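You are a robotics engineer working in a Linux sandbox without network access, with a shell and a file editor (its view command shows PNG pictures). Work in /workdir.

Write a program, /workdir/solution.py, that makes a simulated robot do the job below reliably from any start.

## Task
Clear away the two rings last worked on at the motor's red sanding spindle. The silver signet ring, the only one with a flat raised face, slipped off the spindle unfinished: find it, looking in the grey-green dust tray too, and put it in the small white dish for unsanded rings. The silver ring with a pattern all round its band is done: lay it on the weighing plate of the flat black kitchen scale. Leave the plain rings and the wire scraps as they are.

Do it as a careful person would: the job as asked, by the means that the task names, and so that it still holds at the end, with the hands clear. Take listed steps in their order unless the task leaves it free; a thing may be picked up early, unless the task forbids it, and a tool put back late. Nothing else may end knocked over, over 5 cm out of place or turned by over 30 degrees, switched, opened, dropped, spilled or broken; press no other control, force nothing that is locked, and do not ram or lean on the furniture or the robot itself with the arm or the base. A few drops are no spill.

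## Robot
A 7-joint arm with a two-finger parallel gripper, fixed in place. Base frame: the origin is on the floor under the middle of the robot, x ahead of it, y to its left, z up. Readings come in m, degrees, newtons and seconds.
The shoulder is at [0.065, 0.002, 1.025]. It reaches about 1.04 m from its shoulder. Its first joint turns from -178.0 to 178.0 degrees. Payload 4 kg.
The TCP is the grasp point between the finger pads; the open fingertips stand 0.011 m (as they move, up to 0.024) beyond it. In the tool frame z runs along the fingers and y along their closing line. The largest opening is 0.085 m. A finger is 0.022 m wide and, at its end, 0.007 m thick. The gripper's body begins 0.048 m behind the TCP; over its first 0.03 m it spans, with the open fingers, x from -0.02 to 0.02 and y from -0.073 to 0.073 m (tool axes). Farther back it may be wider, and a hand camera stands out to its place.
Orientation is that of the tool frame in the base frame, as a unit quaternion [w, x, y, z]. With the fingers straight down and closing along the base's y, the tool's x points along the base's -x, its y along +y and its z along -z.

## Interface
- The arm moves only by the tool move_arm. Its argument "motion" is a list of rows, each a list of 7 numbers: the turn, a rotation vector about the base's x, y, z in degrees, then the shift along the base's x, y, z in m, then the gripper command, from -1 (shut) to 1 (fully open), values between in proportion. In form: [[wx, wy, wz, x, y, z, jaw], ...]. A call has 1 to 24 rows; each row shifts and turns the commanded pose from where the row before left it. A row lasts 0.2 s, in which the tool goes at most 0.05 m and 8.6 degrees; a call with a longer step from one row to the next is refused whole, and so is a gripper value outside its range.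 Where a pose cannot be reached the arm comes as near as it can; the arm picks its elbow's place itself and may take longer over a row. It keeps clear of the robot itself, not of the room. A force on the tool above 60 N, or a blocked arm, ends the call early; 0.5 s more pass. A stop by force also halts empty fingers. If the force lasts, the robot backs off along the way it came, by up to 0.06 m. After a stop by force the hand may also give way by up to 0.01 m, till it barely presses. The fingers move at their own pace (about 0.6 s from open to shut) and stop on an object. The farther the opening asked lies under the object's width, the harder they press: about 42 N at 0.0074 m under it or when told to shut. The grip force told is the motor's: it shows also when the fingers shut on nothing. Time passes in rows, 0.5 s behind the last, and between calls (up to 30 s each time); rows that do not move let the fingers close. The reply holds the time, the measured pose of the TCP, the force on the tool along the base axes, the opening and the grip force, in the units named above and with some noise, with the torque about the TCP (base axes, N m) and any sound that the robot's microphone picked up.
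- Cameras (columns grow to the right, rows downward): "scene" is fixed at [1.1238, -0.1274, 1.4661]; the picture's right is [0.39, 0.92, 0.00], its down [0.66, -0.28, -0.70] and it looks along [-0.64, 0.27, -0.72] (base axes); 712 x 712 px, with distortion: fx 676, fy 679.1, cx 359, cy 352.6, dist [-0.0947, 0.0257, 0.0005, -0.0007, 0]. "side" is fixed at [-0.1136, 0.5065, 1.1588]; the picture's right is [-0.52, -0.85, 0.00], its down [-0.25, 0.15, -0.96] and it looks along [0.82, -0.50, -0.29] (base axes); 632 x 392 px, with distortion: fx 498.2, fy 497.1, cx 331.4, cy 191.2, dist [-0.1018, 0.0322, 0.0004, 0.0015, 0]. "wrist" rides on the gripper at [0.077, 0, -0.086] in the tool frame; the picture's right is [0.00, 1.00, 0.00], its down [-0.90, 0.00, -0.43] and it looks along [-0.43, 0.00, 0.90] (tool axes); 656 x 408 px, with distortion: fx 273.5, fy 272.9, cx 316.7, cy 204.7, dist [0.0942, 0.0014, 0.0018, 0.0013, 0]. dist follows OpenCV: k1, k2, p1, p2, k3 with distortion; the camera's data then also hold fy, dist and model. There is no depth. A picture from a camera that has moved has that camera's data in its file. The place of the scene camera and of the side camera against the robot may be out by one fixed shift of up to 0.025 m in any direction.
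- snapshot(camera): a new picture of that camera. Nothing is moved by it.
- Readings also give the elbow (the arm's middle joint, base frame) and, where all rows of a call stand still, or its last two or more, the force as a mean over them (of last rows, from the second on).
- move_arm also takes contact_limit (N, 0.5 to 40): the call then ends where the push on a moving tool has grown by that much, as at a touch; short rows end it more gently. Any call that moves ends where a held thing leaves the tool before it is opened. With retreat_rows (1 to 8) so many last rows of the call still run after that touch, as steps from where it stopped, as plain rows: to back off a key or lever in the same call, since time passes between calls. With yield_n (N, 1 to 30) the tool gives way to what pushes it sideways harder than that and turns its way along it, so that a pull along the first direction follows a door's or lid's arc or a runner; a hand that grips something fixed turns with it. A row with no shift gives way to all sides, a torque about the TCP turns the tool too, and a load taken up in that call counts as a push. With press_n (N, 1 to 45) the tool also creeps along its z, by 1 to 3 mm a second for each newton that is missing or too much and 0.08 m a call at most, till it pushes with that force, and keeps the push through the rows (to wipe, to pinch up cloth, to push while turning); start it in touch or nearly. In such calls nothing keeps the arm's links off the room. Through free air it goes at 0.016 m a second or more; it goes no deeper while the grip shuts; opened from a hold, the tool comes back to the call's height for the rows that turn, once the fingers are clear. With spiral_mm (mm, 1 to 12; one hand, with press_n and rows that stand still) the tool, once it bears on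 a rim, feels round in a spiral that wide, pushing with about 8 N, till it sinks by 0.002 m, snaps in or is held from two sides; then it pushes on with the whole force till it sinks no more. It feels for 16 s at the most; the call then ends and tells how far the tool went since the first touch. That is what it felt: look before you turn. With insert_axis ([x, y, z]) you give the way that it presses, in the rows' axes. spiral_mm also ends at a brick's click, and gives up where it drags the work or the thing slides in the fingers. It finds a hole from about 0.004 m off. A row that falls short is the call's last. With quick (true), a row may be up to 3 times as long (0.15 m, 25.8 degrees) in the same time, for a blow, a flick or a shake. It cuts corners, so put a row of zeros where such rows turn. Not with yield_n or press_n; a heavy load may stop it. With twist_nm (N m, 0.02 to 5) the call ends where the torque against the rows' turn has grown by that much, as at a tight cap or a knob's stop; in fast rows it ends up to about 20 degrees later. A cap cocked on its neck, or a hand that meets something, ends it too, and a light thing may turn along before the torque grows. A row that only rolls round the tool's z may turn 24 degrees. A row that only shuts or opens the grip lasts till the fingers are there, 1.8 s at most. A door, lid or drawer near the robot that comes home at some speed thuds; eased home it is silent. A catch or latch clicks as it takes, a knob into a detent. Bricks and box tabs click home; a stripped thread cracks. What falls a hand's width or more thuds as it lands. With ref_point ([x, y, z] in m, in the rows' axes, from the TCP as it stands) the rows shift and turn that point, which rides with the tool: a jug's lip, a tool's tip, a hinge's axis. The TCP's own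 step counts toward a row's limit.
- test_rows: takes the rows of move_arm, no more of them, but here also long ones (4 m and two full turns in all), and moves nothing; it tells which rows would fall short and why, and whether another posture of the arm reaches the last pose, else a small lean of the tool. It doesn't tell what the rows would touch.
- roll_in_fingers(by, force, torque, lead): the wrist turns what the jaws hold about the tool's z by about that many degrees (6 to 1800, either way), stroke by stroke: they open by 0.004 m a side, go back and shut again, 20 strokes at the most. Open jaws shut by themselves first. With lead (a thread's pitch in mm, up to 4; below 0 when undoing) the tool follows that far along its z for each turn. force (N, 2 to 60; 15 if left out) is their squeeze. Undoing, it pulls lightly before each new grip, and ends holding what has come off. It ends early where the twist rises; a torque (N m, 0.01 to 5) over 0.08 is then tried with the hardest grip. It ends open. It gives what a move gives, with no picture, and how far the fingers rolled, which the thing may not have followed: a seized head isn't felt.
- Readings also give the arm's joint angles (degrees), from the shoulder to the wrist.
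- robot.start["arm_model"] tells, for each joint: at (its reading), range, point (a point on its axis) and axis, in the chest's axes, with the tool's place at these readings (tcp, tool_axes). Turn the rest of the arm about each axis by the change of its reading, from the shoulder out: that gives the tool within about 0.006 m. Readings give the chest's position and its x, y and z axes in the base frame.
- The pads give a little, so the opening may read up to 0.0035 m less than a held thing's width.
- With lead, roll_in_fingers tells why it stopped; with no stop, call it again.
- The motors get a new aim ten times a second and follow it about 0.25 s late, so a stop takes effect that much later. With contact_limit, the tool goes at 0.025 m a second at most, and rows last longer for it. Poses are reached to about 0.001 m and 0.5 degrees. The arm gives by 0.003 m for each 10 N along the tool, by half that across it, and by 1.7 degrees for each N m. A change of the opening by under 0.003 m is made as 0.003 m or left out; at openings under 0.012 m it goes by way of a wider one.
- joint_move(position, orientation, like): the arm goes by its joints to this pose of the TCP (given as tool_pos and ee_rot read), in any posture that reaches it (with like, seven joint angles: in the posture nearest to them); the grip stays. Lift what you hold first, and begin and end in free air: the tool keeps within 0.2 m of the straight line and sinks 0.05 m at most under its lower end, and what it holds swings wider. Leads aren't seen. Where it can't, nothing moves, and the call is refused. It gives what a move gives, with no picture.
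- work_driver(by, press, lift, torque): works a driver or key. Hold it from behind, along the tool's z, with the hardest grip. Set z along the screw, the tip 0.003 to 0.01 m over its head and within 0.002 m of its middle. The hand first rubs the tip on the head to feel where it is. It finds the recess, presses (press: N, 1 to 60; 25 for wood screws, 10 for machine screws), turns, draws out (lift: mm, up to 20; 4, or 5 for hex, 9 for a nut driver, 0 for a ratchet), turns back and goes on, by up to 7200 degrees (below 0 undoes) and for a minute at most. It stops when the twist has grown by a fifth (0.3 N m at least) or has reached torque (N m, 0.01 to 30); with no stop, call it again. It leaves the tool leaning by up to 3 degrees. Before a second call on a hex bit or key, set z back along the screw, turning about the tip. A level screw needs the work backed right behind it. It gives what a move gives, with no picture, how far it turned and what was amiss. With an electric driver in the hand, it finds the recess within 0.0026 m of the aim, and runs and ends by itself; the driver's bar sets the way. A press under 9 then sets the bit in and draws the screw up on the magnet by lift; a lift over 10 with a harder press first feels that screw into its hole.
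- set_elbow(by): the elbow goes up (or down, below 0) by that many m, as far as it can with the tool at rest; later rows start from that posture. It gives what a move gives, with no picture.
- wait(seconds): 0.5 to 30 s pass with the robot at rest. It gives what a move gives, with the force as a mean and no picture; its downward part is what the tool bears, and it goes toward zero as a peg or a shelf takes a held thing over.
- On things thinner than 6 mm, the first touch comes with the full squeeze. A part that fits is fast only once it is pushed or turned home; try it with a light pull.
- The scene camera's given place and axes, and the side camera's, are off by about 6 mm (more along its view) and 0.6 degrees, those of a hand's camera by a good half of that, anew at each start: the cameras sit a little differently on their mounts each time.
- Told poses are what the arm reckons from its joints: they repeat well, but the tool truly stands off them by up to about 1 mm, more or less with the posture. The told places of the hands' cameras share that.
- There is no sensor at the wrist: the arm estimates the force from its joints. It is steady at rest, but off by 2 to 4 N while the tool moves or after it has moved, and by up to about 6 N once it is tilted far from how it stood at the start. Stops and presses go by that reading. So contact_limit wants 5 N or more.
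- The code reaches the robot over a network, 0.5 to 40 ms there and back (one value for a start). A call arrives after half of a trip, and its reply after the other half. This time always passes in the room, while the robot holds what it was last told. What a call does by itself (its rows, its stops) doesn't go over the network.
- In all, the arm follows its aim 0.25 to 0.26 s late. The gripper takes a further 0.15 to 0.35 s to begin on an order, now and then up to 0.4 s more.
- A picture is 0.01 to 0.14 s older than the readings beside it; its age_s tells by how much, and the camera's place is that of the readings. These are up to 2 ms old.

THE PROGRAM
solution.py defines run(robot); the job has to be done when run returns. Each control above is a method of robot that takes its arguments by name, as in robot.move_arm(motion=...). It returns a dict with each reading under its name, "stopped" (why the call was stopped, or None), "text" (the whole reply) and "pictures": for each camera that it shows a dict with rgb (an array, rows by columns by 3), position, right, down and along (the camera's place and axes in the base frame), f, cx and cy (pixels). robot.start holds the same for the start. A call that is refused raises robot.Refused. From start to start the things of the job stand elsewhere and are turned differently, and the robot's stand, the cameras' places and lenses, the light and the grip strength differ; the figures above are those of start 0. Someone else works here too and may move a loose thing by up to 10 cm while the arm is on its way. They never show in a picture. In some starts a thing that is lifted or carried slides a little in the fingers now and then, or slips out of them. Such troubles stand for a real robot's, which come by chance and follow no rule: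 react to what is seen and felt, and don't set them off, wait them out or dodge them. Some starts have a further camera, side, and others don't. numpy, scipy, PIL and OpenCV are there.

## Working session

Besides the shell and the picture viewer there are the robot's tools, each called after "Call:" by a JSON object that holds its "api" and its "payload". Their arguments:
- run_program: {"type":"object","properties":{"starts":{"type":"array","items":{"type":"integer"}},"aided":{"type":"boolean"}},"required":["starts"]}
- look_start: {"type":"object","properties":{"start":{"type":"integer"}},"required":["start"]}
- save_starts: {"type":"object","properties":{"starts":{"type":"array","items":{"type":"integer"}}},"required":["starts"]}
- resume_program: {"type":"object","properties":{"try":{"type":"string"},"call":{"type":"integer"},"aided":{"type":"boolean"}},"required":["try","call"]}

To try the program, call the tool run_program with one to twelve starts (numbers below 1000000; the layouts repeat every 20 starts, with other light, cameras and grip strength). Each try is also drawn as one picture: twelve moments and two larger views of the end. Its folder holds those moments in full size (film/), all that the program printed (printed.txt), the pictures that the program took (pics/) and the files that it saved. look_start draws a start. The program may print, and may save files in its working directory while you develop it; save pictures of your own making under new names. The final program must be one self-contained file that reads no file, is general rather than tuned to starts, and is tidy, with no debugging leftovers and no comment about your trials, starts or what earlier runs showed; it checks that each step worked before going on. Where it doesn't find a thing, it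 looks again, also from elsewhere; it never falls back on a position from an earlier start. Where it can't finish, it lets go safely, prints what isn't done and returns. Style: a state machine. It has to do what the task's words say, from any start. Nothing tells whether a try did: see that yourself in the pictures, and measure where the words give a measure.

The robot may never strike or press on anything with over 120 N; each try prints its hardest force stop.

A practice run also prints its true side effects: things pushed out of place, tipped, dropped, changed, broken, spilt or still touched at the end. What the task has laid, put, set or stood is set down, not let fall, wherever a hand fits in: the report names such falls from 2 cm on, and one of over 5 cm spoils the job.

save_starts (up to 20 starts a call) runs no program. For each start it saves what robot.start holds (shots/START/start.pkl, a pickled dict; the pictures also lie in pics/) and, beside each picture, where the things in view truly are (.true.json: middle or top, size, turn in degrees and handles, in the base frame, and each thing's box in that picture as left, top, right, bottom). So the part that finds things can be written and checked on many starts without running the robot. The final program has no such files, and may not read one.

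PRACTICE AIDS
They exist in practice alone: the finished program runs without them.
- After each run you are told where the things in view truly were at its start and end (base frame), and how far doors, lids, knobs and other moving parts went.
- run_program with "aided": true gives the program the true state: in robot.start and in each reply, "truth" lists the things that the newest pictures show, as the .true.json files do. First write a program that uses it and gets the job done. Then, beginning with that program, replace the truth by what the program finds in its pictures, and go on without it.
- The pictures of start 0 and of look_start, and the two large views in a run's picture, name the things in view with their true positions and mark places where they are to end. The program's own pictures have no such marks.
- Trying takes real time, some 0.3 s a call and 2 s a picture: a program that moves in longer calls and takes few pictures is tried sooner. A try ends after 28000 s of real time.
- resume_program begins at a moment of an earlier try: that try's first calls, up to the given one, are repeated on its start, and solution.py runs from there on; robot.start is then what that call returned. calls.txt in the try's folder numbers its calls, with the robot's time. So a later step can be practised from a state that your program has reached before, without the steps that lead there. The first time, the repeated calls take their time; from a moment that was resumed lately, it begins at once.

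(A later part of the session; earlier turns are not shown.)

Call:
{"api": "run_program", "payload": {"starts": [200,201]}}

```text
start 200: the program crashed; ended at 26 s after 16 calls; force stops 0; side effects: none; picture: runs/009_start200/film.png
truly, at the start (base frame, m): large polished silver signet ring middle [0.589, 0.42, 0.77], turned -90.0 degrees; casting dish middle [0.804, 0.074, 0.769], turned -7.0 degrees; large patterned polished silver ring middle [0.52, 0.3, 0.767], turned -90.0 degrees; kitchen scale pan top [0.558, -0.061, 0.778], turned -94.0 degrees; paint brush middle [0.515, 0.105, 0.768], turned 6.0 degrees; mid-size wide plain polished silver ring middle [0.506, 0.247, 0.766], turned 147.0 degrees; mid-size wide plain polished silver ring middle [0.505, 0.259, 0.772], turned -167.0 degrees; mid-size wide plain cast silver ring middle [0.532, 0.237, 0.765], turned -90.0 degrees; kitchen scale middle [0.54, -0.06, 0.769], turned -94.0 degrees; kitchen scale tare button middle [0.45, -0.109, 0.779], slid to -0.0 (shut 0.0, open 0.002); small narrow plain cast silver ring middle [0.553, 0.296, 0.765], turned -90.0 degrees; brown wire scrap middle [0.593, 0.309, 0.762], turned -90.0 degrees; small narrow plain cast silver ring middle [0.452, 0.392, 0.764], turned -90.0 degrees; red polishing mop middle [0.685, 0.294, 0.769], turned -90.0 degrees; upper newspaper sheet middle [0.59, 0.368, 0.761], its own corners [[0.394, 0.535, 0.761], [0.402, 0.191, 0.765], [0.787, 0.2, 0.764], [0.778, 0.545, 0.766]], 100% lying open; brown wire scrap middle [0.495, 0.407, 0.765], turned -90.0 degrees
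truly, at the end (base frame, m): large polished silver signet ring middle [0.589, 0.42, 0.77], turned -90.0 degrees; casting dish middle [0.804, 0.074, 0.769], turned -7.0 degrees; large patterned polished silver ring middle [0.52, 0.3, 0.767], turned -90.0 degrees; kitchen scale pan top [0.558, -0.061, 0.778], turned -94.0 degrees; sanding spindle middle [0.511, 0.468, 0.845], turned to 0.0 degrees (shut 0.0, open 360.0); small narrow plain cast silver ring middle [0.452, 0.392, 0.764], turned -90.0 degrees; wire scrap middle [0.5, 0.448, 0.765], turned -90.0 degrees; brown wire scrap middle [0.495, 0.407, 0.765], turned -90.0 degrees; wire scrap middle [0.498, 0.485, 0.765], turned -90.0 degrees; wire scrap middle [0.555, 0.478, 0.765], turned -90.0 degrees; dust tray middle [0.579, 0.429, 0.783], turned -87.0 degrees; lower newspaper sheet middle [0.592, 0.39, 0.76], its own corners [[0.395, 0.541, 0.76], [0.42, 0.212, 0.76], [0.789, 0.239, 0.761], [0.764, 0.568, 0.761]], 100% lying open; upper newspaper sheet middle [0.59, 0.368, 0.761], its own corners [[0.394, 0.535, 0.761], [0.402, 0.191, 0.765], [0.787, 0.2, 0.764], [0.778, 0.545, 0.766]], 100% lying open; mid-size wide plain polished silver ring middle [0.505, 0.259, 0.772], turned -167.0 degrees; small narrow plain cast silver ring middle [0.553, 0.296, 0.765], turned -90.0 degrees; mid-size wide plain polished silver ring middle [0.506, 0.247, 0.766], turned 147.0 degrees
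truly, parts that move: kitchen scale tare button slides from 0 (shut) to 2 (open) mm: -0 at the start, -0 to -0 on the way, -0 at the end; sanding spindle turns from 0 (shut) to 360 (open) degrees: 0 at the start, 0 to 0 on the way, 0 at the end
Traceback (most recent call last):
  File "solution.py", line 1349, in run
    try: j.run()
         ~~~~~^^
  File "solution.py", line 1013, in run
    state = getattr(self, state.name.lower())()
  File "solution.py", line 1326, in g
    o=f(*a,**k)
  File "solution.py", line 1154, in check_goal
    rings, kinds = self.look(centre, CLOSE)
                   ~~~~~~~~~^^^^^^^^^^^^^^^
  File "solution.py", line 1059, in look
    for pose in self.planner.viewpoints(target, look, self.arm.width if self.holding else FULLY_OPEN):
                ~~~~~~~~~~~~~~~~~~~~~~~^^^^^^^^^^^^^^^^^^^^^^^^^^^^^^^^^^^^^^^^^^^^^^^^^^^^^^^^^^^^^^
  File "solution.py", line 861, in viewpoints
    obstacles = self.bench.obstacles()
  File "solution.py", line 804, in obstacles
    return np.vstack([np.zeros((0, 4))] + [thing.obstacles() for thing in things if thing and thing is not but])
                                           ~~~~~~~~~~~~~~~^^
  File "solution.py", line 406, in obstacles
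    return balls(walls, 0.003)
  File "solution.py", line 64, in balls
    centres = np.reshape(centres, (-1, 3))
ValueError: setting an array element with a sequence. The requested array has an inhomogeneous shape after 1 dimensions. The detected shape was (7,) + inhomogeneous part.

start 201: the program crashed; ended at 25 s after 16 calls; force stops 0; side effects: none; picture: runs/009_start201/film.png
truly, at the start (base frame, m): large polished silver signet ring middle [0.489, 0.37, 0.77], turned -90.0 degrees; casting dish middle [0.715, 0.051, 0.769], turned -158.0 degrees; large patterned polished silver ring middle [0.38, 0.248, 0.767], turned -117.0 degrees; kitchen scale pan top [0.458, -0.111, 0.778], turned -94.0 degrees; sanding spindle middle [0.411, 0.418, 0.845], turned to 0.0 degrees (shut 0.0, open 360.0); small narrow plain cast silver ring middle [0.352, 0.342, 0.764], turned -90.0 degrees; brown wire scrap middle [0.395, 0.357, 0.765], turned -90.0 degrees; wire scrap middle [0.4, 0.398, 0.765], turned -90.0 degrees; wire scrap middle [0.398, 0.435, 0.765], turned -90.0 degrees; wire scrap middle [0.455, 0.428, 0.765], turned -90.0 degrees; mid-size wide plain polished silver ring middle [0.405, 0.209, 0.772], turned -167.0 degrees; dust tray middle [0.479, 0.379, 0.783], turned -87.0 degrees; mid-size wide plain polished silver ring middle [0.406, 0.197, 0.766], turned 147.0 degrees; small narrow plain cast silver ring middle [0.453, 0.246, 0.765], turned -90.0 degrees; lower newspaper sheet middle [0.492, 0.34, 0.76], its own corners [[0.295, 0.491, 0.76], [0.32, 0.162, 0.76], [0.688, 0.189, 0.761], [0.664, 0.518, 0.761]], 100% lying open; upper newspaper sheet middle [0.49, 0.318, 0.761], its own corners [[0.293, 0.485, 0.761],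 [0.302, 0.141, 0.765], [0.687, 0.15, 0.764], [0.678, 0.495, 0.766]], 100% lying open
truly, at the end (base frame, m): large polished silver signet ring middle [0.489, 0.37, 0.77], turned -90.0 degrees; casting dish middle [0.715, 0.051, 0.769], turned -158.0 degrees; large patterned polished silver ring middle [0.38, 0.248, 0.767], turned -117.0 degrees; kitchen scale pan top [0.458, -0.111, 0.778], turned -94.0 degrees; sanding spindle middle [0.411, 0.418, 0.845], turned to 0.0 degrees (shut 0.0, open 360.0); dust tray middle [0.479, 0.379, 0.783], turned -87.0 degrees; wire scrap middle [0.455, 0.428, 0.765], turned -90.0 degrees; wire scrap middle [0.398, 0.435, 0.765], turned -90.0 degrees; wire scrap middle [0.4, 0.398, 0.765], turned -90.0 degrees; brown wire scrap middle [0.395, 0.357, 0.765], turned -90.0 degrees; lower newspaper sheet middle [0.492, 0.34, 0.76], its own corners [[0.295, 0.491, 0.76], [0.32, 0.162, 0.76], [0.688, 0.189, 0.761], [0.664, 0.518, 0.761]], 100% lying open; small narrow plain cast silver ring middle [0.352, 0.342, 0.764], turned -90.0 degrees; upper newspaper sheet middle [0.49, 0.318, 0.761], its own corners [[0.293, 0.485, 0.761], [0.302, 0.141, 0.765], [0.687, 0.15, 0.764], [0.678, 0.495, 0.766]], 100% lying open; small narrow plain cast silver ring middle [0.453, 0.246, 0.765], turned -90.0 degrees; brown wire scrap middle [0.493, 0.259, 0.762], turned -90.0 degrees; mid-size wide plain polished silver ring middle [0.405, 0.209, 0.772], turned -167.0 degrees
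truly, parts that move: sanding spindle turns from 0 (shut) to 360 (open) degrees: 0 at the start, 0 to 0 on the way, 0 at the end; kitchen scale tare button slides from 0 (shut) to 2 (open) mm: -0 at the start, -0 to -0 on the way, -0 at the end
Traceback (most recent call last):
  File "solution.py", line 1349, in run
    try: j.run()
         ~~~~~^^
  File "solution.py", line 1013, in run
    state = getattr(self, state.name.lower())()
  File "solution.py", line 1326, in g
    o=f(*a,**k)
  File "solution.py", line 1154, in check_goal
    rings, kinds = self.look(centre, CLOSE)
                   ~~~~~~~~~^^^^^^^^^^^^^^^
  File "solution.py", line 1059, in look
    for pose in self.planner.viewpoints(target, look, self.arm.width if self.holding else FULLY_OPEN):
                ~~~~~~~~~~~~~~~~~~~~~~~^^^^^^^^^^^^^^^^^^^^^^^^^^^^^^^^^^^^^^^^^^^^^^^^^^^^^^^^^^^^^^
  File "solution.py", line 861, in viewpoints
    obstacles = self.bench.obstacles()
  File "solution.py", line 804, in obstacles
    return np.vstack([np.zeros((0, 4))] + [thing.obstacles() for thing in things if thing and thing is not but])
                                           ~~~~~~~~~~~~~~~^^
  File "solution.py", line 406, in obstacles
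    return balls(walls, 0.003)
  File "solution.py", line 64, in balls
    centres = np.reshape(centres, (-1, 3))
ValueError: setting an array element with a sequence. The requested array has an inhomogeneous shape after 1 dimensions. The detected shape was (7,) + inhomogeneous part.
```

```bash
cd /workdir; ls; wc -l src/*; cat build.sh; cat src/a_head.py
```

```text
ba_ref.json
ba_ref.py
base.py
build.sh
cam.py
crops.py
dev.py
dump.py
dv.py
exp1.py
exp2.py
exp3.py
exp4.py
mont.py
pics
ring1.py
rings.pkl
runs
shots
solution.py
src
start0
t_box.py
t_cal.py
t_mos.py
t_ring.py
t_ring2.py
t_ring3.py
t_sp.py
v
  165 src/a_head.py
  132 src/b_cam.py
  237 src/c_things.py
  160 src/d_rings.py
   75 src/e_arm.py
  176 src/f_plan.py
  369 src/g_job.py
   65 src/gather.py
   37 src/z_dev.py
 1416 total
#!/bin/bash
cd /workdir/src; cat [a-g]_*.py > ../solution.py; [ "$1" = dev ] && cat z_dev.py >> ../solution.py; [ -n "$2" ] && cat $2 >> ../solution.py; cd ..; python3 -c "import solution" && wc -l solution.py
"""Puts the signet ring in the white dish, then lays the patterned ring on the kitchen scale.

Everything is found with the hand's camera. Lengths are in metres and angles in degrees.
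"""
import itertools
from dataclasses import dataclass, field, replace
from enum import Enum, auto
from functools import cached_property
from typing import Callable

import cv2
import numpy as np
from scipy import ndimage, optimize
from scipy.spatial.transform import Rotation

UP = np.array([0.0, 0.0, 1.0])
FINGERS_DOWN = np.diag([1.0, -1.0, -1.0])
FULLY_OPEN = 0.085


# ---------------------------------------------------------------- geometry

def norm(vectors):
    return np.linalg.norm(vectors, axis=-1)


def unit(vector):
    return vector / norm(vector)


def turn(rotation_vector):
    return Rotation.from_rotvec(rotation_vector, degrees=True).as_matrix()


def heading(angle):
    return np.array([np.cos(np.radians(angle)), np.sin(np.radians(angle)), 0.0])


def bearing(vector):
    return np.degrees(np.arctan2(vector[1], vector[0]))


def wrap(angle):
    return (angle + 180) % 360 - 180


def tilt_of(axis):
    return np.degrees(np.arccos(min(1.0, abs(axis[2]))))


def apart(first, second):
    """The distance between two points as seen from above."""
    return norm((first - second)[..., :2])


def spokes(axis, count):
    """Unit vectors spread evenly round an axis."""
    first = unit(np.cross(axis, np.eye(3)[np.argmin(np.abs(axis))]))
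    angles = np.linspace(0, 2 * np.pi, count, endpoint=False)[:, None]
    return np.cos(angles) * first + np.sin(angles) * np.cross(axis, first)


def balls(centres, radius):
    centres = np.reshape(centres, (-1, 3))
    return np.c_[centres, np.broadcast_to(radius, len(centres))]


def level_grid(centre, half, step, height):
    """Points of a level square; the first index runs along x, the second along y."""
    offsets = np.arange(-round(half / step), round(half / step) + 1) * step
    x, y = np.meshgrid(centre[0] + offsets, centre[1] + offsets, indexing="ij")
    return np.dstack([x, y, np.full_like(x, height)])


def polish(score, size, step):
    """Climbs from the zero vector to the nearest top of a score; gives the vector and its score."""
    simplex = np.vstack([np.zeros(size), step * np.eye(size)])
    found = optimize.minimize(lambda x: -score(x), simplex[0], method="Nelder-Mead",
                              options={"initial_simplex": simplex, "xatol": step / 12, "fatol": 1e-3})
    return found.x, -found.fun


@dataclass(frozen=True, eq=False)
class Pose:
    """A pose of the TCP: yaw is the side on which the camera stands, lean a level rotation vector."""
    at: np.ndarray
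    yaw: float
    lean: np.ndarray = field(default_factory=lambda: np.zeros(3))

    @classmethod
    def pitched(cls, at, yaw, pitch):
        """A pitch above 0 points the fingers toward the camera's side."""
        return cls(np.array(at, float), yaw, pitch * heading(yaw - 90))

    @cached_property
    def axes(self):
        return turn(self.lean) @ turn(self.yaw * UP) @ FINGERS_DOWN

    def shifted(self, by):
        return replace(self, at=self.at + by)

    def backed(self, by):
        return self.shifted(-by * self.axes[:, 2])

    def toward(self, other, share):
        return Pose(self.at + share * (other.at - self.at), self.yaw + share * (other.yaw - self.yaw),
                    self.lean + share * (other.lean - self.lean))

    def steps_to(self, other, shift, angle):
        swing = np.hypot(other.yaw - self.yaw, norm(other.lean - self.lean))
        count = int(max(1, np.ceil(norm(other.at - self.at) / shift), np.ceil(swing / angle)))
        return [self.toward(other, (i + 1) / count) for i in range(count)]


# ---------------------------------------------------------------- the hand's shape

def fingertip(opening):
    """How far the fingertips stand beyond the TCP."""
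    return np.interp(opening, [0.023, 0.042, 0.059, FULLY_OPEN], [0.0243, 0.0226, 0.0195, 0.011])


def finger_blocks(opening):
    """One finger as blocks in the tool frame: x from, x to, y from, y to, foremost z."""
    tip, gap = fingertip(opening), opening / 2
    return np.array([[-0.011, 0.011, gap, gap + 0.0075, tip],
                     [-0.0075, 0.0075, gap, gap + 0.0145, tip - 0.006],
                     [-0.014, 0.014, gap, gap + 0.024, tip - 0.04],
                     [-0.014, 0.014, gap, gap + 0.034, tip - 0.046],
                     [-0.02, 0.02, 0, min(gap + 0.043, 0.075), tip - 0.06]])


BODY_BLOCKS = np.array([[-0.02, 0.02, 0, 0.073, -0.055],
                        [-0.056, 0.04, 0, 0.04, -0.086],
                        [0.03, 0.103, 0, 0.018, -0.083],
                        [-0.056, 0.082, 0, 0.055, -0.138]])


def hand_blocks(opening, holding):
    held = [[-0.016, 0.016, 0, opening / 2, fingertip(opening) + 0.005]] * holding
    return np.array([*finger_blocks(opening), *BODY_BLOCKS, *held])


def clearance(pose, opening, obstacles, holding=False):
    """The gap between some balls and the hand, with all the room that it sweeps when drawn straight back."""
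    x0, x1, y0, y1, front = hand_blocks(opening, holding).T
    x, y, z = ((obstacles[:, :3] - pose.at) @ pose.axes).T[:, :, None]
    gaps = np.maximum(x0 - x, x - x1), np.maximum(y0 - np.abs(y), np.abs(y) - y1), z - front
    distances = np.sqrt(sum(np.maximum(gap, 0) ** 2 for gap in gaps)).min(axis=1)
    return np.min(distances - obstacles[:, 3], initial=1.0)


def underside(pose, opening, holding=False):
    """The height of the hand's lowest corner."""
    x0, x1, _, y1, front = hand_blocks(opening, holding).T
    x_up, y_up, z_up = pose.axes[2]
    return pose.at[2] + np.min(np.minimum(x0 * x_up, x1 * x_up) - y1 * abs(y_up) + front * z_up)


def sight_gap(start, end, obstacles):
    """The gap between some balls and a line of sight."""
    line, offsets = end - start, obstacles[:, :3] - start
    nearest = np.clip(offsets @ line / (line @ line), 0, 1)[:, None] * line
    return np.min(norm(offsets - nearest) - obstacles[:, 3], initial=1.0)
```

```bash
cd /workdir; cat src/b_cam.py src/c_things.py
```

```text
# ---------------------------------------------------------------- the hand's camera

class View:
    """One picture of the hand's camera and where it was taken."""

    def __init__(self, picture, tcp, tool_axes, opening, mount):
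        self.rgb = np.ascontiguousarray(picture["rgb"], dtype=np.uint8)
        self.grey = cv2.cvtColor(self.rgb, cv2.COLOR_RGB2GRAY)
        self.log_grey = np.log(self.grey.astype(np.float32) + 12)
        self.smooth = cv2.GaussianBlur(self.log_grey, (0, 0), 0.7)
        self.focal = np.array([picture["f"], picture.get("fy", picture["f"])])
        self.middle = np.array([picture["cx"], picture["cy"]])
        self.distortion = np.array(picture.get("dist", np.zeros(5)), float)
        self.tcp, self.tool_axes, self.opening = np.array(tcp), tool_axes, opening
        self.told_place = self.tcp + tool_axes @ mount
        self.told_axes = np.column_stack([picture["right"], picture["down"], picture["along"]])
        self.place = self.axes = self.unhidden = None

    def correct(self, error):
        """Applies the mount's error (a shift and a turn, in the camera's axes) and masks the fingers."""
        self.place = self.told_place + self.told_axes @ error[:3]
        self.axes = self.told_axes @ Rotation.from_rotvec(error[3:6]).as_matrix()
        self.unhidden = np.zeros(self.grey.shape, np.float32)
        self.unhidden[5:-3, 3:-3] = 1
        for x0, x1, y0, y1, z in finger_blocks(self.opening) + 0.003 * np.array([-1, 1, -1, 1, 1]):
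            for side in (-1, 1):
                corners = np.array(list(itertools.product((x0, x1), (side * y0, side * y1), (z, -0.065))))
                pixels = self.project(self.tcp + corners @ self.tool_axes.T)
                cv2.fillConvexPoly(self.unhidden, cv2.convexHull(pixels.astype(np.int32)), 0)

    def project(self, points):
        x, y, depth = np.moveaxis((points - self.place) @ self.axes, -1, 0)
        x, y = (np.clip(value / np.maximum(depth, 1e-3), -3, 3) for value in (x, y))
        k1, k2, p1, p2, k3 = self.distortion
        r2 = x * x + y * y
        radial = np.maximum(1 + r2 * (k1 + r2 * (k2 + r2 * k3)), 0.6)
        bent = np.stack([x * radial + 2 * p1 * x * y + p2 * (r2 + 2 * x * x),
                         y * radial + 2 * p2 * x * y + p1 * (r2 + 2 * y * y)], axis=-1)
        return (bent * self.focal + self.middle).astype(np.float32)

    def pixels_per_metre(self, point):
        return self.focal[0] / max(0.08, (point - self.place) @ self.axes[:, 2])

    def rays(self, pixels):
        """Directions through some pixels, in the camera's axes."""
        bent = ((pixels - self.middle) / self.focal).reshape(-1, 1, 2)
        return np.c_[cv2.undistortPoints(bent, np.eye(3), self.distortion)[:, 0], np.ones(len(bent))]

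    def sample(self, image, points):
        """The image's values at some points of the room, and which of the points are in sight."""
        shape = points.shape[:-1]
        pixels = self.project(points).reshape(-1, shape[-1], 2)
        values = cv2.remap(image, pixels, None, cv2.INTER_LINEAR)
        seen = cv2.remap(self.unhidden, pixels, None, cv2.INTER_NEAREST)
        return values.reshape(shape + image.shape[2:]), seen.reshape(shape)

    def landmarks(self, level):
        """Rays and descriptors of the marks on a level plane."""
        height = self.place[2] - level
        grid = level_grid(self.place - self.axes[:, 2] * height / self.axes[2, 2], height, height / 300, level)
        image, seen = self.sample(self.grey, grid)
        marks, descriptors = cv2.SIFT_create(700, contrastThreshold=0.02).detectAndCompute(image, seen.astype(np.uint8))
        if len(marks) < 2:
            return np.zeros((0, 3)), None
        points = grid[0, 0] + np.array([(mark.pt[1], mark.pt[0], 0) for mark in marks]) * height / 300
        return self.rays(self.project(points)), descriptors


def merged(views, images, points, least):
    """The mean of what the views show at some points; fewer than the least number of views count for less."""
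    samples = [view.sample(image, points) for view, image in zip(views, images)]
    count = sum(seen for _, seen in samples)
    return sum(values * seen for values, seen in samples) / np.sqrt(np.maximum(count, 1) * np.maximum(count, least))


def on_level(places, directions, level):
    return places + directions * ((level - places[:, 2]) / directions[:, 2])[:, None]


class Camera:
    """Takes pictures, and learns from them how the camera truly sits on the hand."""

    def __init__(self, arm):
        self.arm = arm
        first = arm.robot.start["pictures"]["wrist"]
        self.mount = arm.tool_axes.T @ (np.array(first["position"]) - arm.reading["tool_pos"])
        self.error = np.zeros(6)
        self.views = []

    def shoot(self):
        picture = self.arm.robot.snapshot(camera="wrist")["pictures"]["wrist"]
        view = View(picture, self.arm.reading["tool_pos"], self.arm.tool_axes, self.arm.width, self.mount)
        view.correct(self.error)
        self.views.append(view)
        return view

    def calibrate(self, level):
        """Fits the mount and the bench's level so that the marks on the bench agree; gives the level."""
        marks = [view.landmarks(level) for view in self.views]
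        indices, rays = [], []
        for i, j in itertools.combinations([k for k, mark in enumerate(marks) if len(mark[0])], 2):
            for best, second in cv2.BFMatcher().knnMatch(marks[i][1], marks[j][1], k=2):
                if best.distance < 0.7 * second.distance:
                    indices.append((i, j))
                    rays.append((marks[i][0][best.queryIdx], marks[j][0][best.trainIdx]))
        if len(rays) < 60:
            raise Trouble("the pictures have too little in common")
        rays = np.array(rays)
        places = np.array([view.told_place for view in self.views])[indices]
        axes = np.array([view.told_axes for view in self.views])[indices]

        def misfit(fit, chosen=slice(None)):
            turned = rays[chosen] @ Rotation.from_rotvec(fit[3:6]).as_matrix().T
            directions = np.einsum("nkij,nkj->nki", axes[chosen], turned)
            origins = places[chosen] + axes[chosen] @ fit[:3]
            first, second = (on_level(origins[:, k], directions[:, k], fit[6]) for k in (0, 1))
            return 1000 * (first - second)[:, :2]

        level = max(level + np.arange(-0.2, 0.2, 0.005), key=lambda z: np.sum(norm(misfit(np.r_[self.error, z])) < 12))
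        fit = np.r_[self.error, level]
        for gate, softness in ((25, 3.0), (5, 0.5)):
            chosen = norm(misfit(fit)) < gate
            if chosen.sum() < 40:
                raise Trouble("the pictures show no bench")
            fit = optimize.least_squares(lambda x: misfit(x, chosen).ravel(), fit, loss="cauchy",
                                         f_scale=softness, x_scale=0.001).x
        self.error = fit[:6]
        for view in self.views:
            view.correct(self.error)
        return fit[6]


# ---------------------------------------------------------------- dish, scale, tray and spindle

def ramp(value, zero, one):
    return np.clip((value - zero) / (one - zero), 0, 1)


def white_of(views):
    """The colour that white things take in these pictures."""
    pixels = np.vstack([view.rgb[view.unhidden > 0][::7] for view in views]).astype(np.float32)
    low, high = np.percentile(pixels.sum(axis=1), [75, 95])
    return pixels[(pixels.sum(axis=1) >= low) & (pixels.sum(axis=1) <= high)].mean(axis=0)


def tones(view, white):
    """Lightness, and red and blue against green, of each pixel."""
    colour = (cv2.GaussianBlur(view.rgb.astype(np.float32), (0, 0), 1.0) + 2) / white
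    return colour.mean(axis=-1), np.log(colour[..., 0] / colour[..., 1]), np.log(colour[..., 2] / colour[..., 1])


def whiteness(light, red, blue):
    return ramp(light, 0.5, 0.8) * ramp(np.hypot(red, blue), 0.3, 0.15)


def blackness(light, red, blue):
    return ramp(light, 0.6, 0.35) * ramp(np.abs(red - blue), 0.3, 0.12)


def greenness(light, red, blue):
    return ramp(light, 0.15, 0.3) * ramp(-red - blue, 0.02, 0.09) * ramp(-red, -0.03, 0.02)


def blueness(light, red, blue):
    return ramp(blue - red, 0.2, 0.5)


def redness(light, red, blue):
    return ramp(red + blue, 0.1, 0.25) * ramp(red, 0.1, 0.25) * ramp(light, 0.15, 0.25)


@dataclass(frozen=True)
class Kind:
    """A thing with a rounded oblong outline, and a floor that lies the wall's breadth inside of it."""
    name: str
    length: float
    width: float
    top: float
    floor: float
    wall: float
    colour: Callable
    coloured_insets: tuple
    bed: tuple = (0.0, 0.0, 0.0)  # where a ring's middle may lie: shift along, half length, half width


WHITE_DISH = Kind("white dish", 0.125, 0.100, 0.018, 0.003, 0.008, whiteness, (0.004, 0.012, 0.025), (0, 0.05, 0.038))
BLUE_DISH = Kind("blue dish", 0.125, 0.100, 0.018, 0.003, 0.008, blueness, (0.004, 0.012, 0.025))
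SCALE = Kind("kitchen scale", 0.22, 0.17, 0.0172, 0.0172, 0.0, blackness, (0.006, 0.04, 0.06), (0.018, 0.055, 0.052))
TRAY = Kind("dust tray", 0.207, 0.163, 0.044, 0.003, 0.018, greenness, (0.004, 0.009))
KINDS = (WHITE_DISH, BLUE_DISH, SCALE, TRAY)


@dataclass
class Box:
    """Where a thing of some kind stands; its middle lies at the bench's level."""
    kind: Kind
    middle: np.ndarray
    yaw: float
    score: float = 0.0

    def to_base(self, points):
        return self.middle + np.asarray(points) @ turn(self.yaw * UP).T

    def to_own(self, point):
        return (point - self.middle) @ turn(self.yaw * UP)

    @property
    def bed_middle(self):
        return self.to_base([self.kind.bed[0], 0, self.kind.floor])

    def covers(self, point):
        return np.all(np.abs(self.to_own(point)[:2]) < (self.kind.length / 2, self.kind.width / 2))

    def beds(self, point):
        return np.all(np.abs(self.to_own(point)[:2] - (self.kind.bed[0], 0)) < self.kind.bed[1:])

    def outline(self, inset, height=0.0):
        """Points along the outline drawn in by the inset, and the direction of its normal at each."""
        rounding = max(0.015 - inset, 0.002)
        half = np.array([self.kind.length, self.kind.width, 0]) / 2 - (inset + rounding)
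        corners = half * np.array([[1, 1, 0], [-1, 1, 0], [-1, -1, 0], [1, -1, 0]])
        centres, angles = [], []
        for k in range(4):
            side = np.linspace(corners[k - 1], corners[k], int(norm(corners[k] - corners[k - 1]) / 0.004) + 2)
            centres += [*side, *[corners[k]] * 3]
            angles += [90 * k + angle for angle in [0] * len(side) + [22, 45, 68]]
        angles = np.radians(angles)
        normals = np.c_[np.cos(angles), np.sin(angles), np.zeros(len(angles))]
        return self.to_base(centres + rounding * normals + height * UP), angles + np.radians(self.yaw)

    def stencils(self):
        """For the two edge maps and the colour map: the points that count, and their weights."""
        rim, normals = self.outline(0.001)
        inside = np.vstack([self.outline(inset)[0] for inset in self.kind.coloured_insets])
        return [(rim, np.cos(2 * normals)), (rim, np.sin(2 * normals)), (inside, np.ones(len(inside)))]

    def obstacles(self):
        depth = self.kind.top - self.kind.floor
        walls = [self.outline(0.002 + share * self.kind.wall, self.kind.top - 0.002 - share * depth)[0]
                 for share in np.linspace(0, 1, 1 + round(depth / 0.007))]
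        return balls(walls, 0.003)


MAP_STEP = 0.002


def level_maps(views, white, kind, grid):
    """Two maps of edge direction (as a doubled angle), one of the kind's colour, and one of what was seen."""
    sums = np.zeros((4, *grid.shape[:2]), np.float32)
    for view in views:
        blur = max(0.5, 0.0008 * view.focal[0] / (view.place[2] - grid[0, 0, 2]))
        image, seen = view.sample(cv2.GaussianBlur(view.log_grey, (0, 0), blur), grid)
        slope = (cv2.Sobel(image, -1, 0, 1) + 1j * cv2.Sobel(image, -1, 1, 0)) / 8
        edge = slope ** 2 / (np.abs(slope) ** 2 + 0.03 ** 2)
        colour = view.sample(kind.colour(*tones(view, white)).astype(np.float32), grid)[0]
        sums += cv2.erode(seen, np.ones((3, 3))) * np.array([edge.real, edge.imag, colour, np.ones_like(colour)])
    return sums / np.maximum(sums[3], 1)


def fit_box(views, white, guess, least_seen=0.7):
    """Moves a box to where its outline and colour fit best; the score is for the part that is in sight."""
    grid = level_grid(guess.middle, 0.7 * guess.kind.length, MAP_STEP, guess.middle[2] + guess.kind.top)
    maps = level_maps(views, white, guess.kind, grid)

    def nudged(by):
        return replace(guess, middle=guess.middle + 0.001 * np.array([by[0], by[1], 0]), yaw=guess.yaw + by[2])

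    def score(by):
        means = []
        for image, (points, weights) in zip(maps, nudged(by).stencils()):
            values, seen = (ndimage.map_coordinates(layer, (points - grid[0, 0])[:, :2].T / MAP_STEP, order=1)
                            for layer in (image, maps[3]))
            means.append(np.mean(weights * values) / max(seen.mean(), least_seen))
        return (means[0] + means[1]) * means[2]

    by, top = polish(score, 3, 1.5)
    return replace(nudged(by), score=top)


def find_box(views, white, kind, centre, half):
    """The best fit of a kind within a square of the bench; its yaw points away from the scale's display."""
    grid = level_grid(centre, half + kind.length / 2, MAP_STEP, centre[2] + kind.top)
    maps = level_maps(views, white, kind, grid)
    size = int(0.7 * kind.length / MAP_STEP)
    best = Box(kind, centre, 0.0)
    for yaw in range(0, 180, 4):
        responses = []
        for image, (points, weights) in zip(maps, Box(kind, np.zeros(3), yaw).stencils()):
            kernel = np.zeros((2 * size + 1, 2 * size + 1), np.float32)
            np.add.at(kernel, tuple(np.round(points[:, :2].T / MAP_STEP).astype(int) + size), weights / len(weights))
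            responses.append(cv2.filter2D(image, -1, kernel, borderType=cv2.BORDER_CONSTANT))
        scores = (responses[0] + responses[1]) * responses[2]
        if scores.max() > best.score:
            best = Box(kind, grid.reshape(-1, 3)[scores.argmax()] - kind.top * UP, yaw, scores.max())
    box = fit_box(views, white, best)
    if kind is SCALE:
        greens = [greenness(*tones(view, white)).astype(np.float32) for view in views]
        near, far = (merged(views, greens, box.to_base(level_grid((end, 0), 0.014, MAP_STEP, kind.top)), 1).mean()
                     for end in (-0.088, 0.088))
        box.yaw += 180 * (far > near)
    return box


@dataclass
class Spindle:
    """The sanding spindle: its tip, and its level axis from there toward the motor."""
    tip: np.ndarray
    axis: np.ndarray
    score: float = 0.0

    def obstacles(self):
        """The spindle, the motor's drum, and the boxes on the drum's top and sides."""
        runs = np.arange(0, 0.17, 0.005)
        parts = [balls(self.tip + runs[:, None] * self.axis, 0.006 + 0.085 * runs)]
        side = np.cross(self.axis, UP)
        for run in np.arange(0.195, 0.5, 0.033):
            middle = self.tip + run * self.axis
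            parts.append(balls(middle + 0.05 * spokes(self.axis, 8), 0.037))
            if run > 0.22:
                parts.append(balls(middle + np.array([0.1 * UP, 0.075 * side, -0.075 * side]), 0.04))
        return np.vstack(parts)


def fit_spindle(views, white, guess):
    """Fits the cone's flanks and tip to where the red ends in each view."""
    reds = [ramp(tones(view, white)[1], 0.04, 0.28).astype(np.float32) for view in views]
    runs = np.linspace(0.003, 0.12, 24)[:, None]
    radii = 0.002 + 0.095 * runs

    def nudged(by):
        axis = heading(bearing(guess.axis) + by[3])
        return Spindle(guess.tip + 0.08 * (guess.axis - axis) + 0.001 * by[:3], axis)

    def score(by):
        spindle = nudged(by)
        core = spindle.tip + runs * spindle.axis
        end = spindle.tip + 0.1 * runs * spindle.axis
        total = count = 0
        for view, red in zip(views, reds):
            across = unit(np.cross(spindle.axis, core[12] - view.place))
            inner = [core + 0.6 * radii * across, core - 0.6 * radii * across, end]
            outer = [core + (radii + 0.003) * across, core - (radii + 0.003) * across, 2 * spindle.tip - end]
            values, seen = view.sample(red, np.array([inner, outer]))
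            total += np.mean((values[0] - values[1]) * seen.min(axis=0))
            count += seen.min(axis=0).mean()
        return total / max(count, 2.5)

    for step in (8.0, 3.0):
        by, top = polish(score, 4, step)
        guess = replace(nudged(by), score=top)
    return guess


def find_spindle(views, white, centre, half):
    """The best cone among the red things that hang over a square of the bench."""
    reds = [redness(*tones(view, white)).astype(np.float32) for view in views]
    room = np.array([level_grid(centre, half, 0.004, centre[2] + z) for z in np.arange(0.04, 0.14, 0.004)])
    red = merged(views, reds, room, 3) > 0.7
    labels, _ = ndimage.label(ndimage.binary_dilation(red))
    sizes = np.bincount(labels[red], minlength=1)
    fits = [Spindle(centre, heading(0))]
    for label in [k for k in np.argsort(-sizes)[:3] if sizes[k] >= 30]:
        points = room[red & (labels == label)]
        middle = points.mean(axis=0)
        axis = heading(bearing(np.linalg.svd((points - middle)[:, :2], full_matrices=False)[2][0]))
        fits += [fit_spindle(views, white, Spindle(middle - 0.095 * way, way)) for way in (axis, -axis)]
    return max(fits, key=lambda fit: fit.score)
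```

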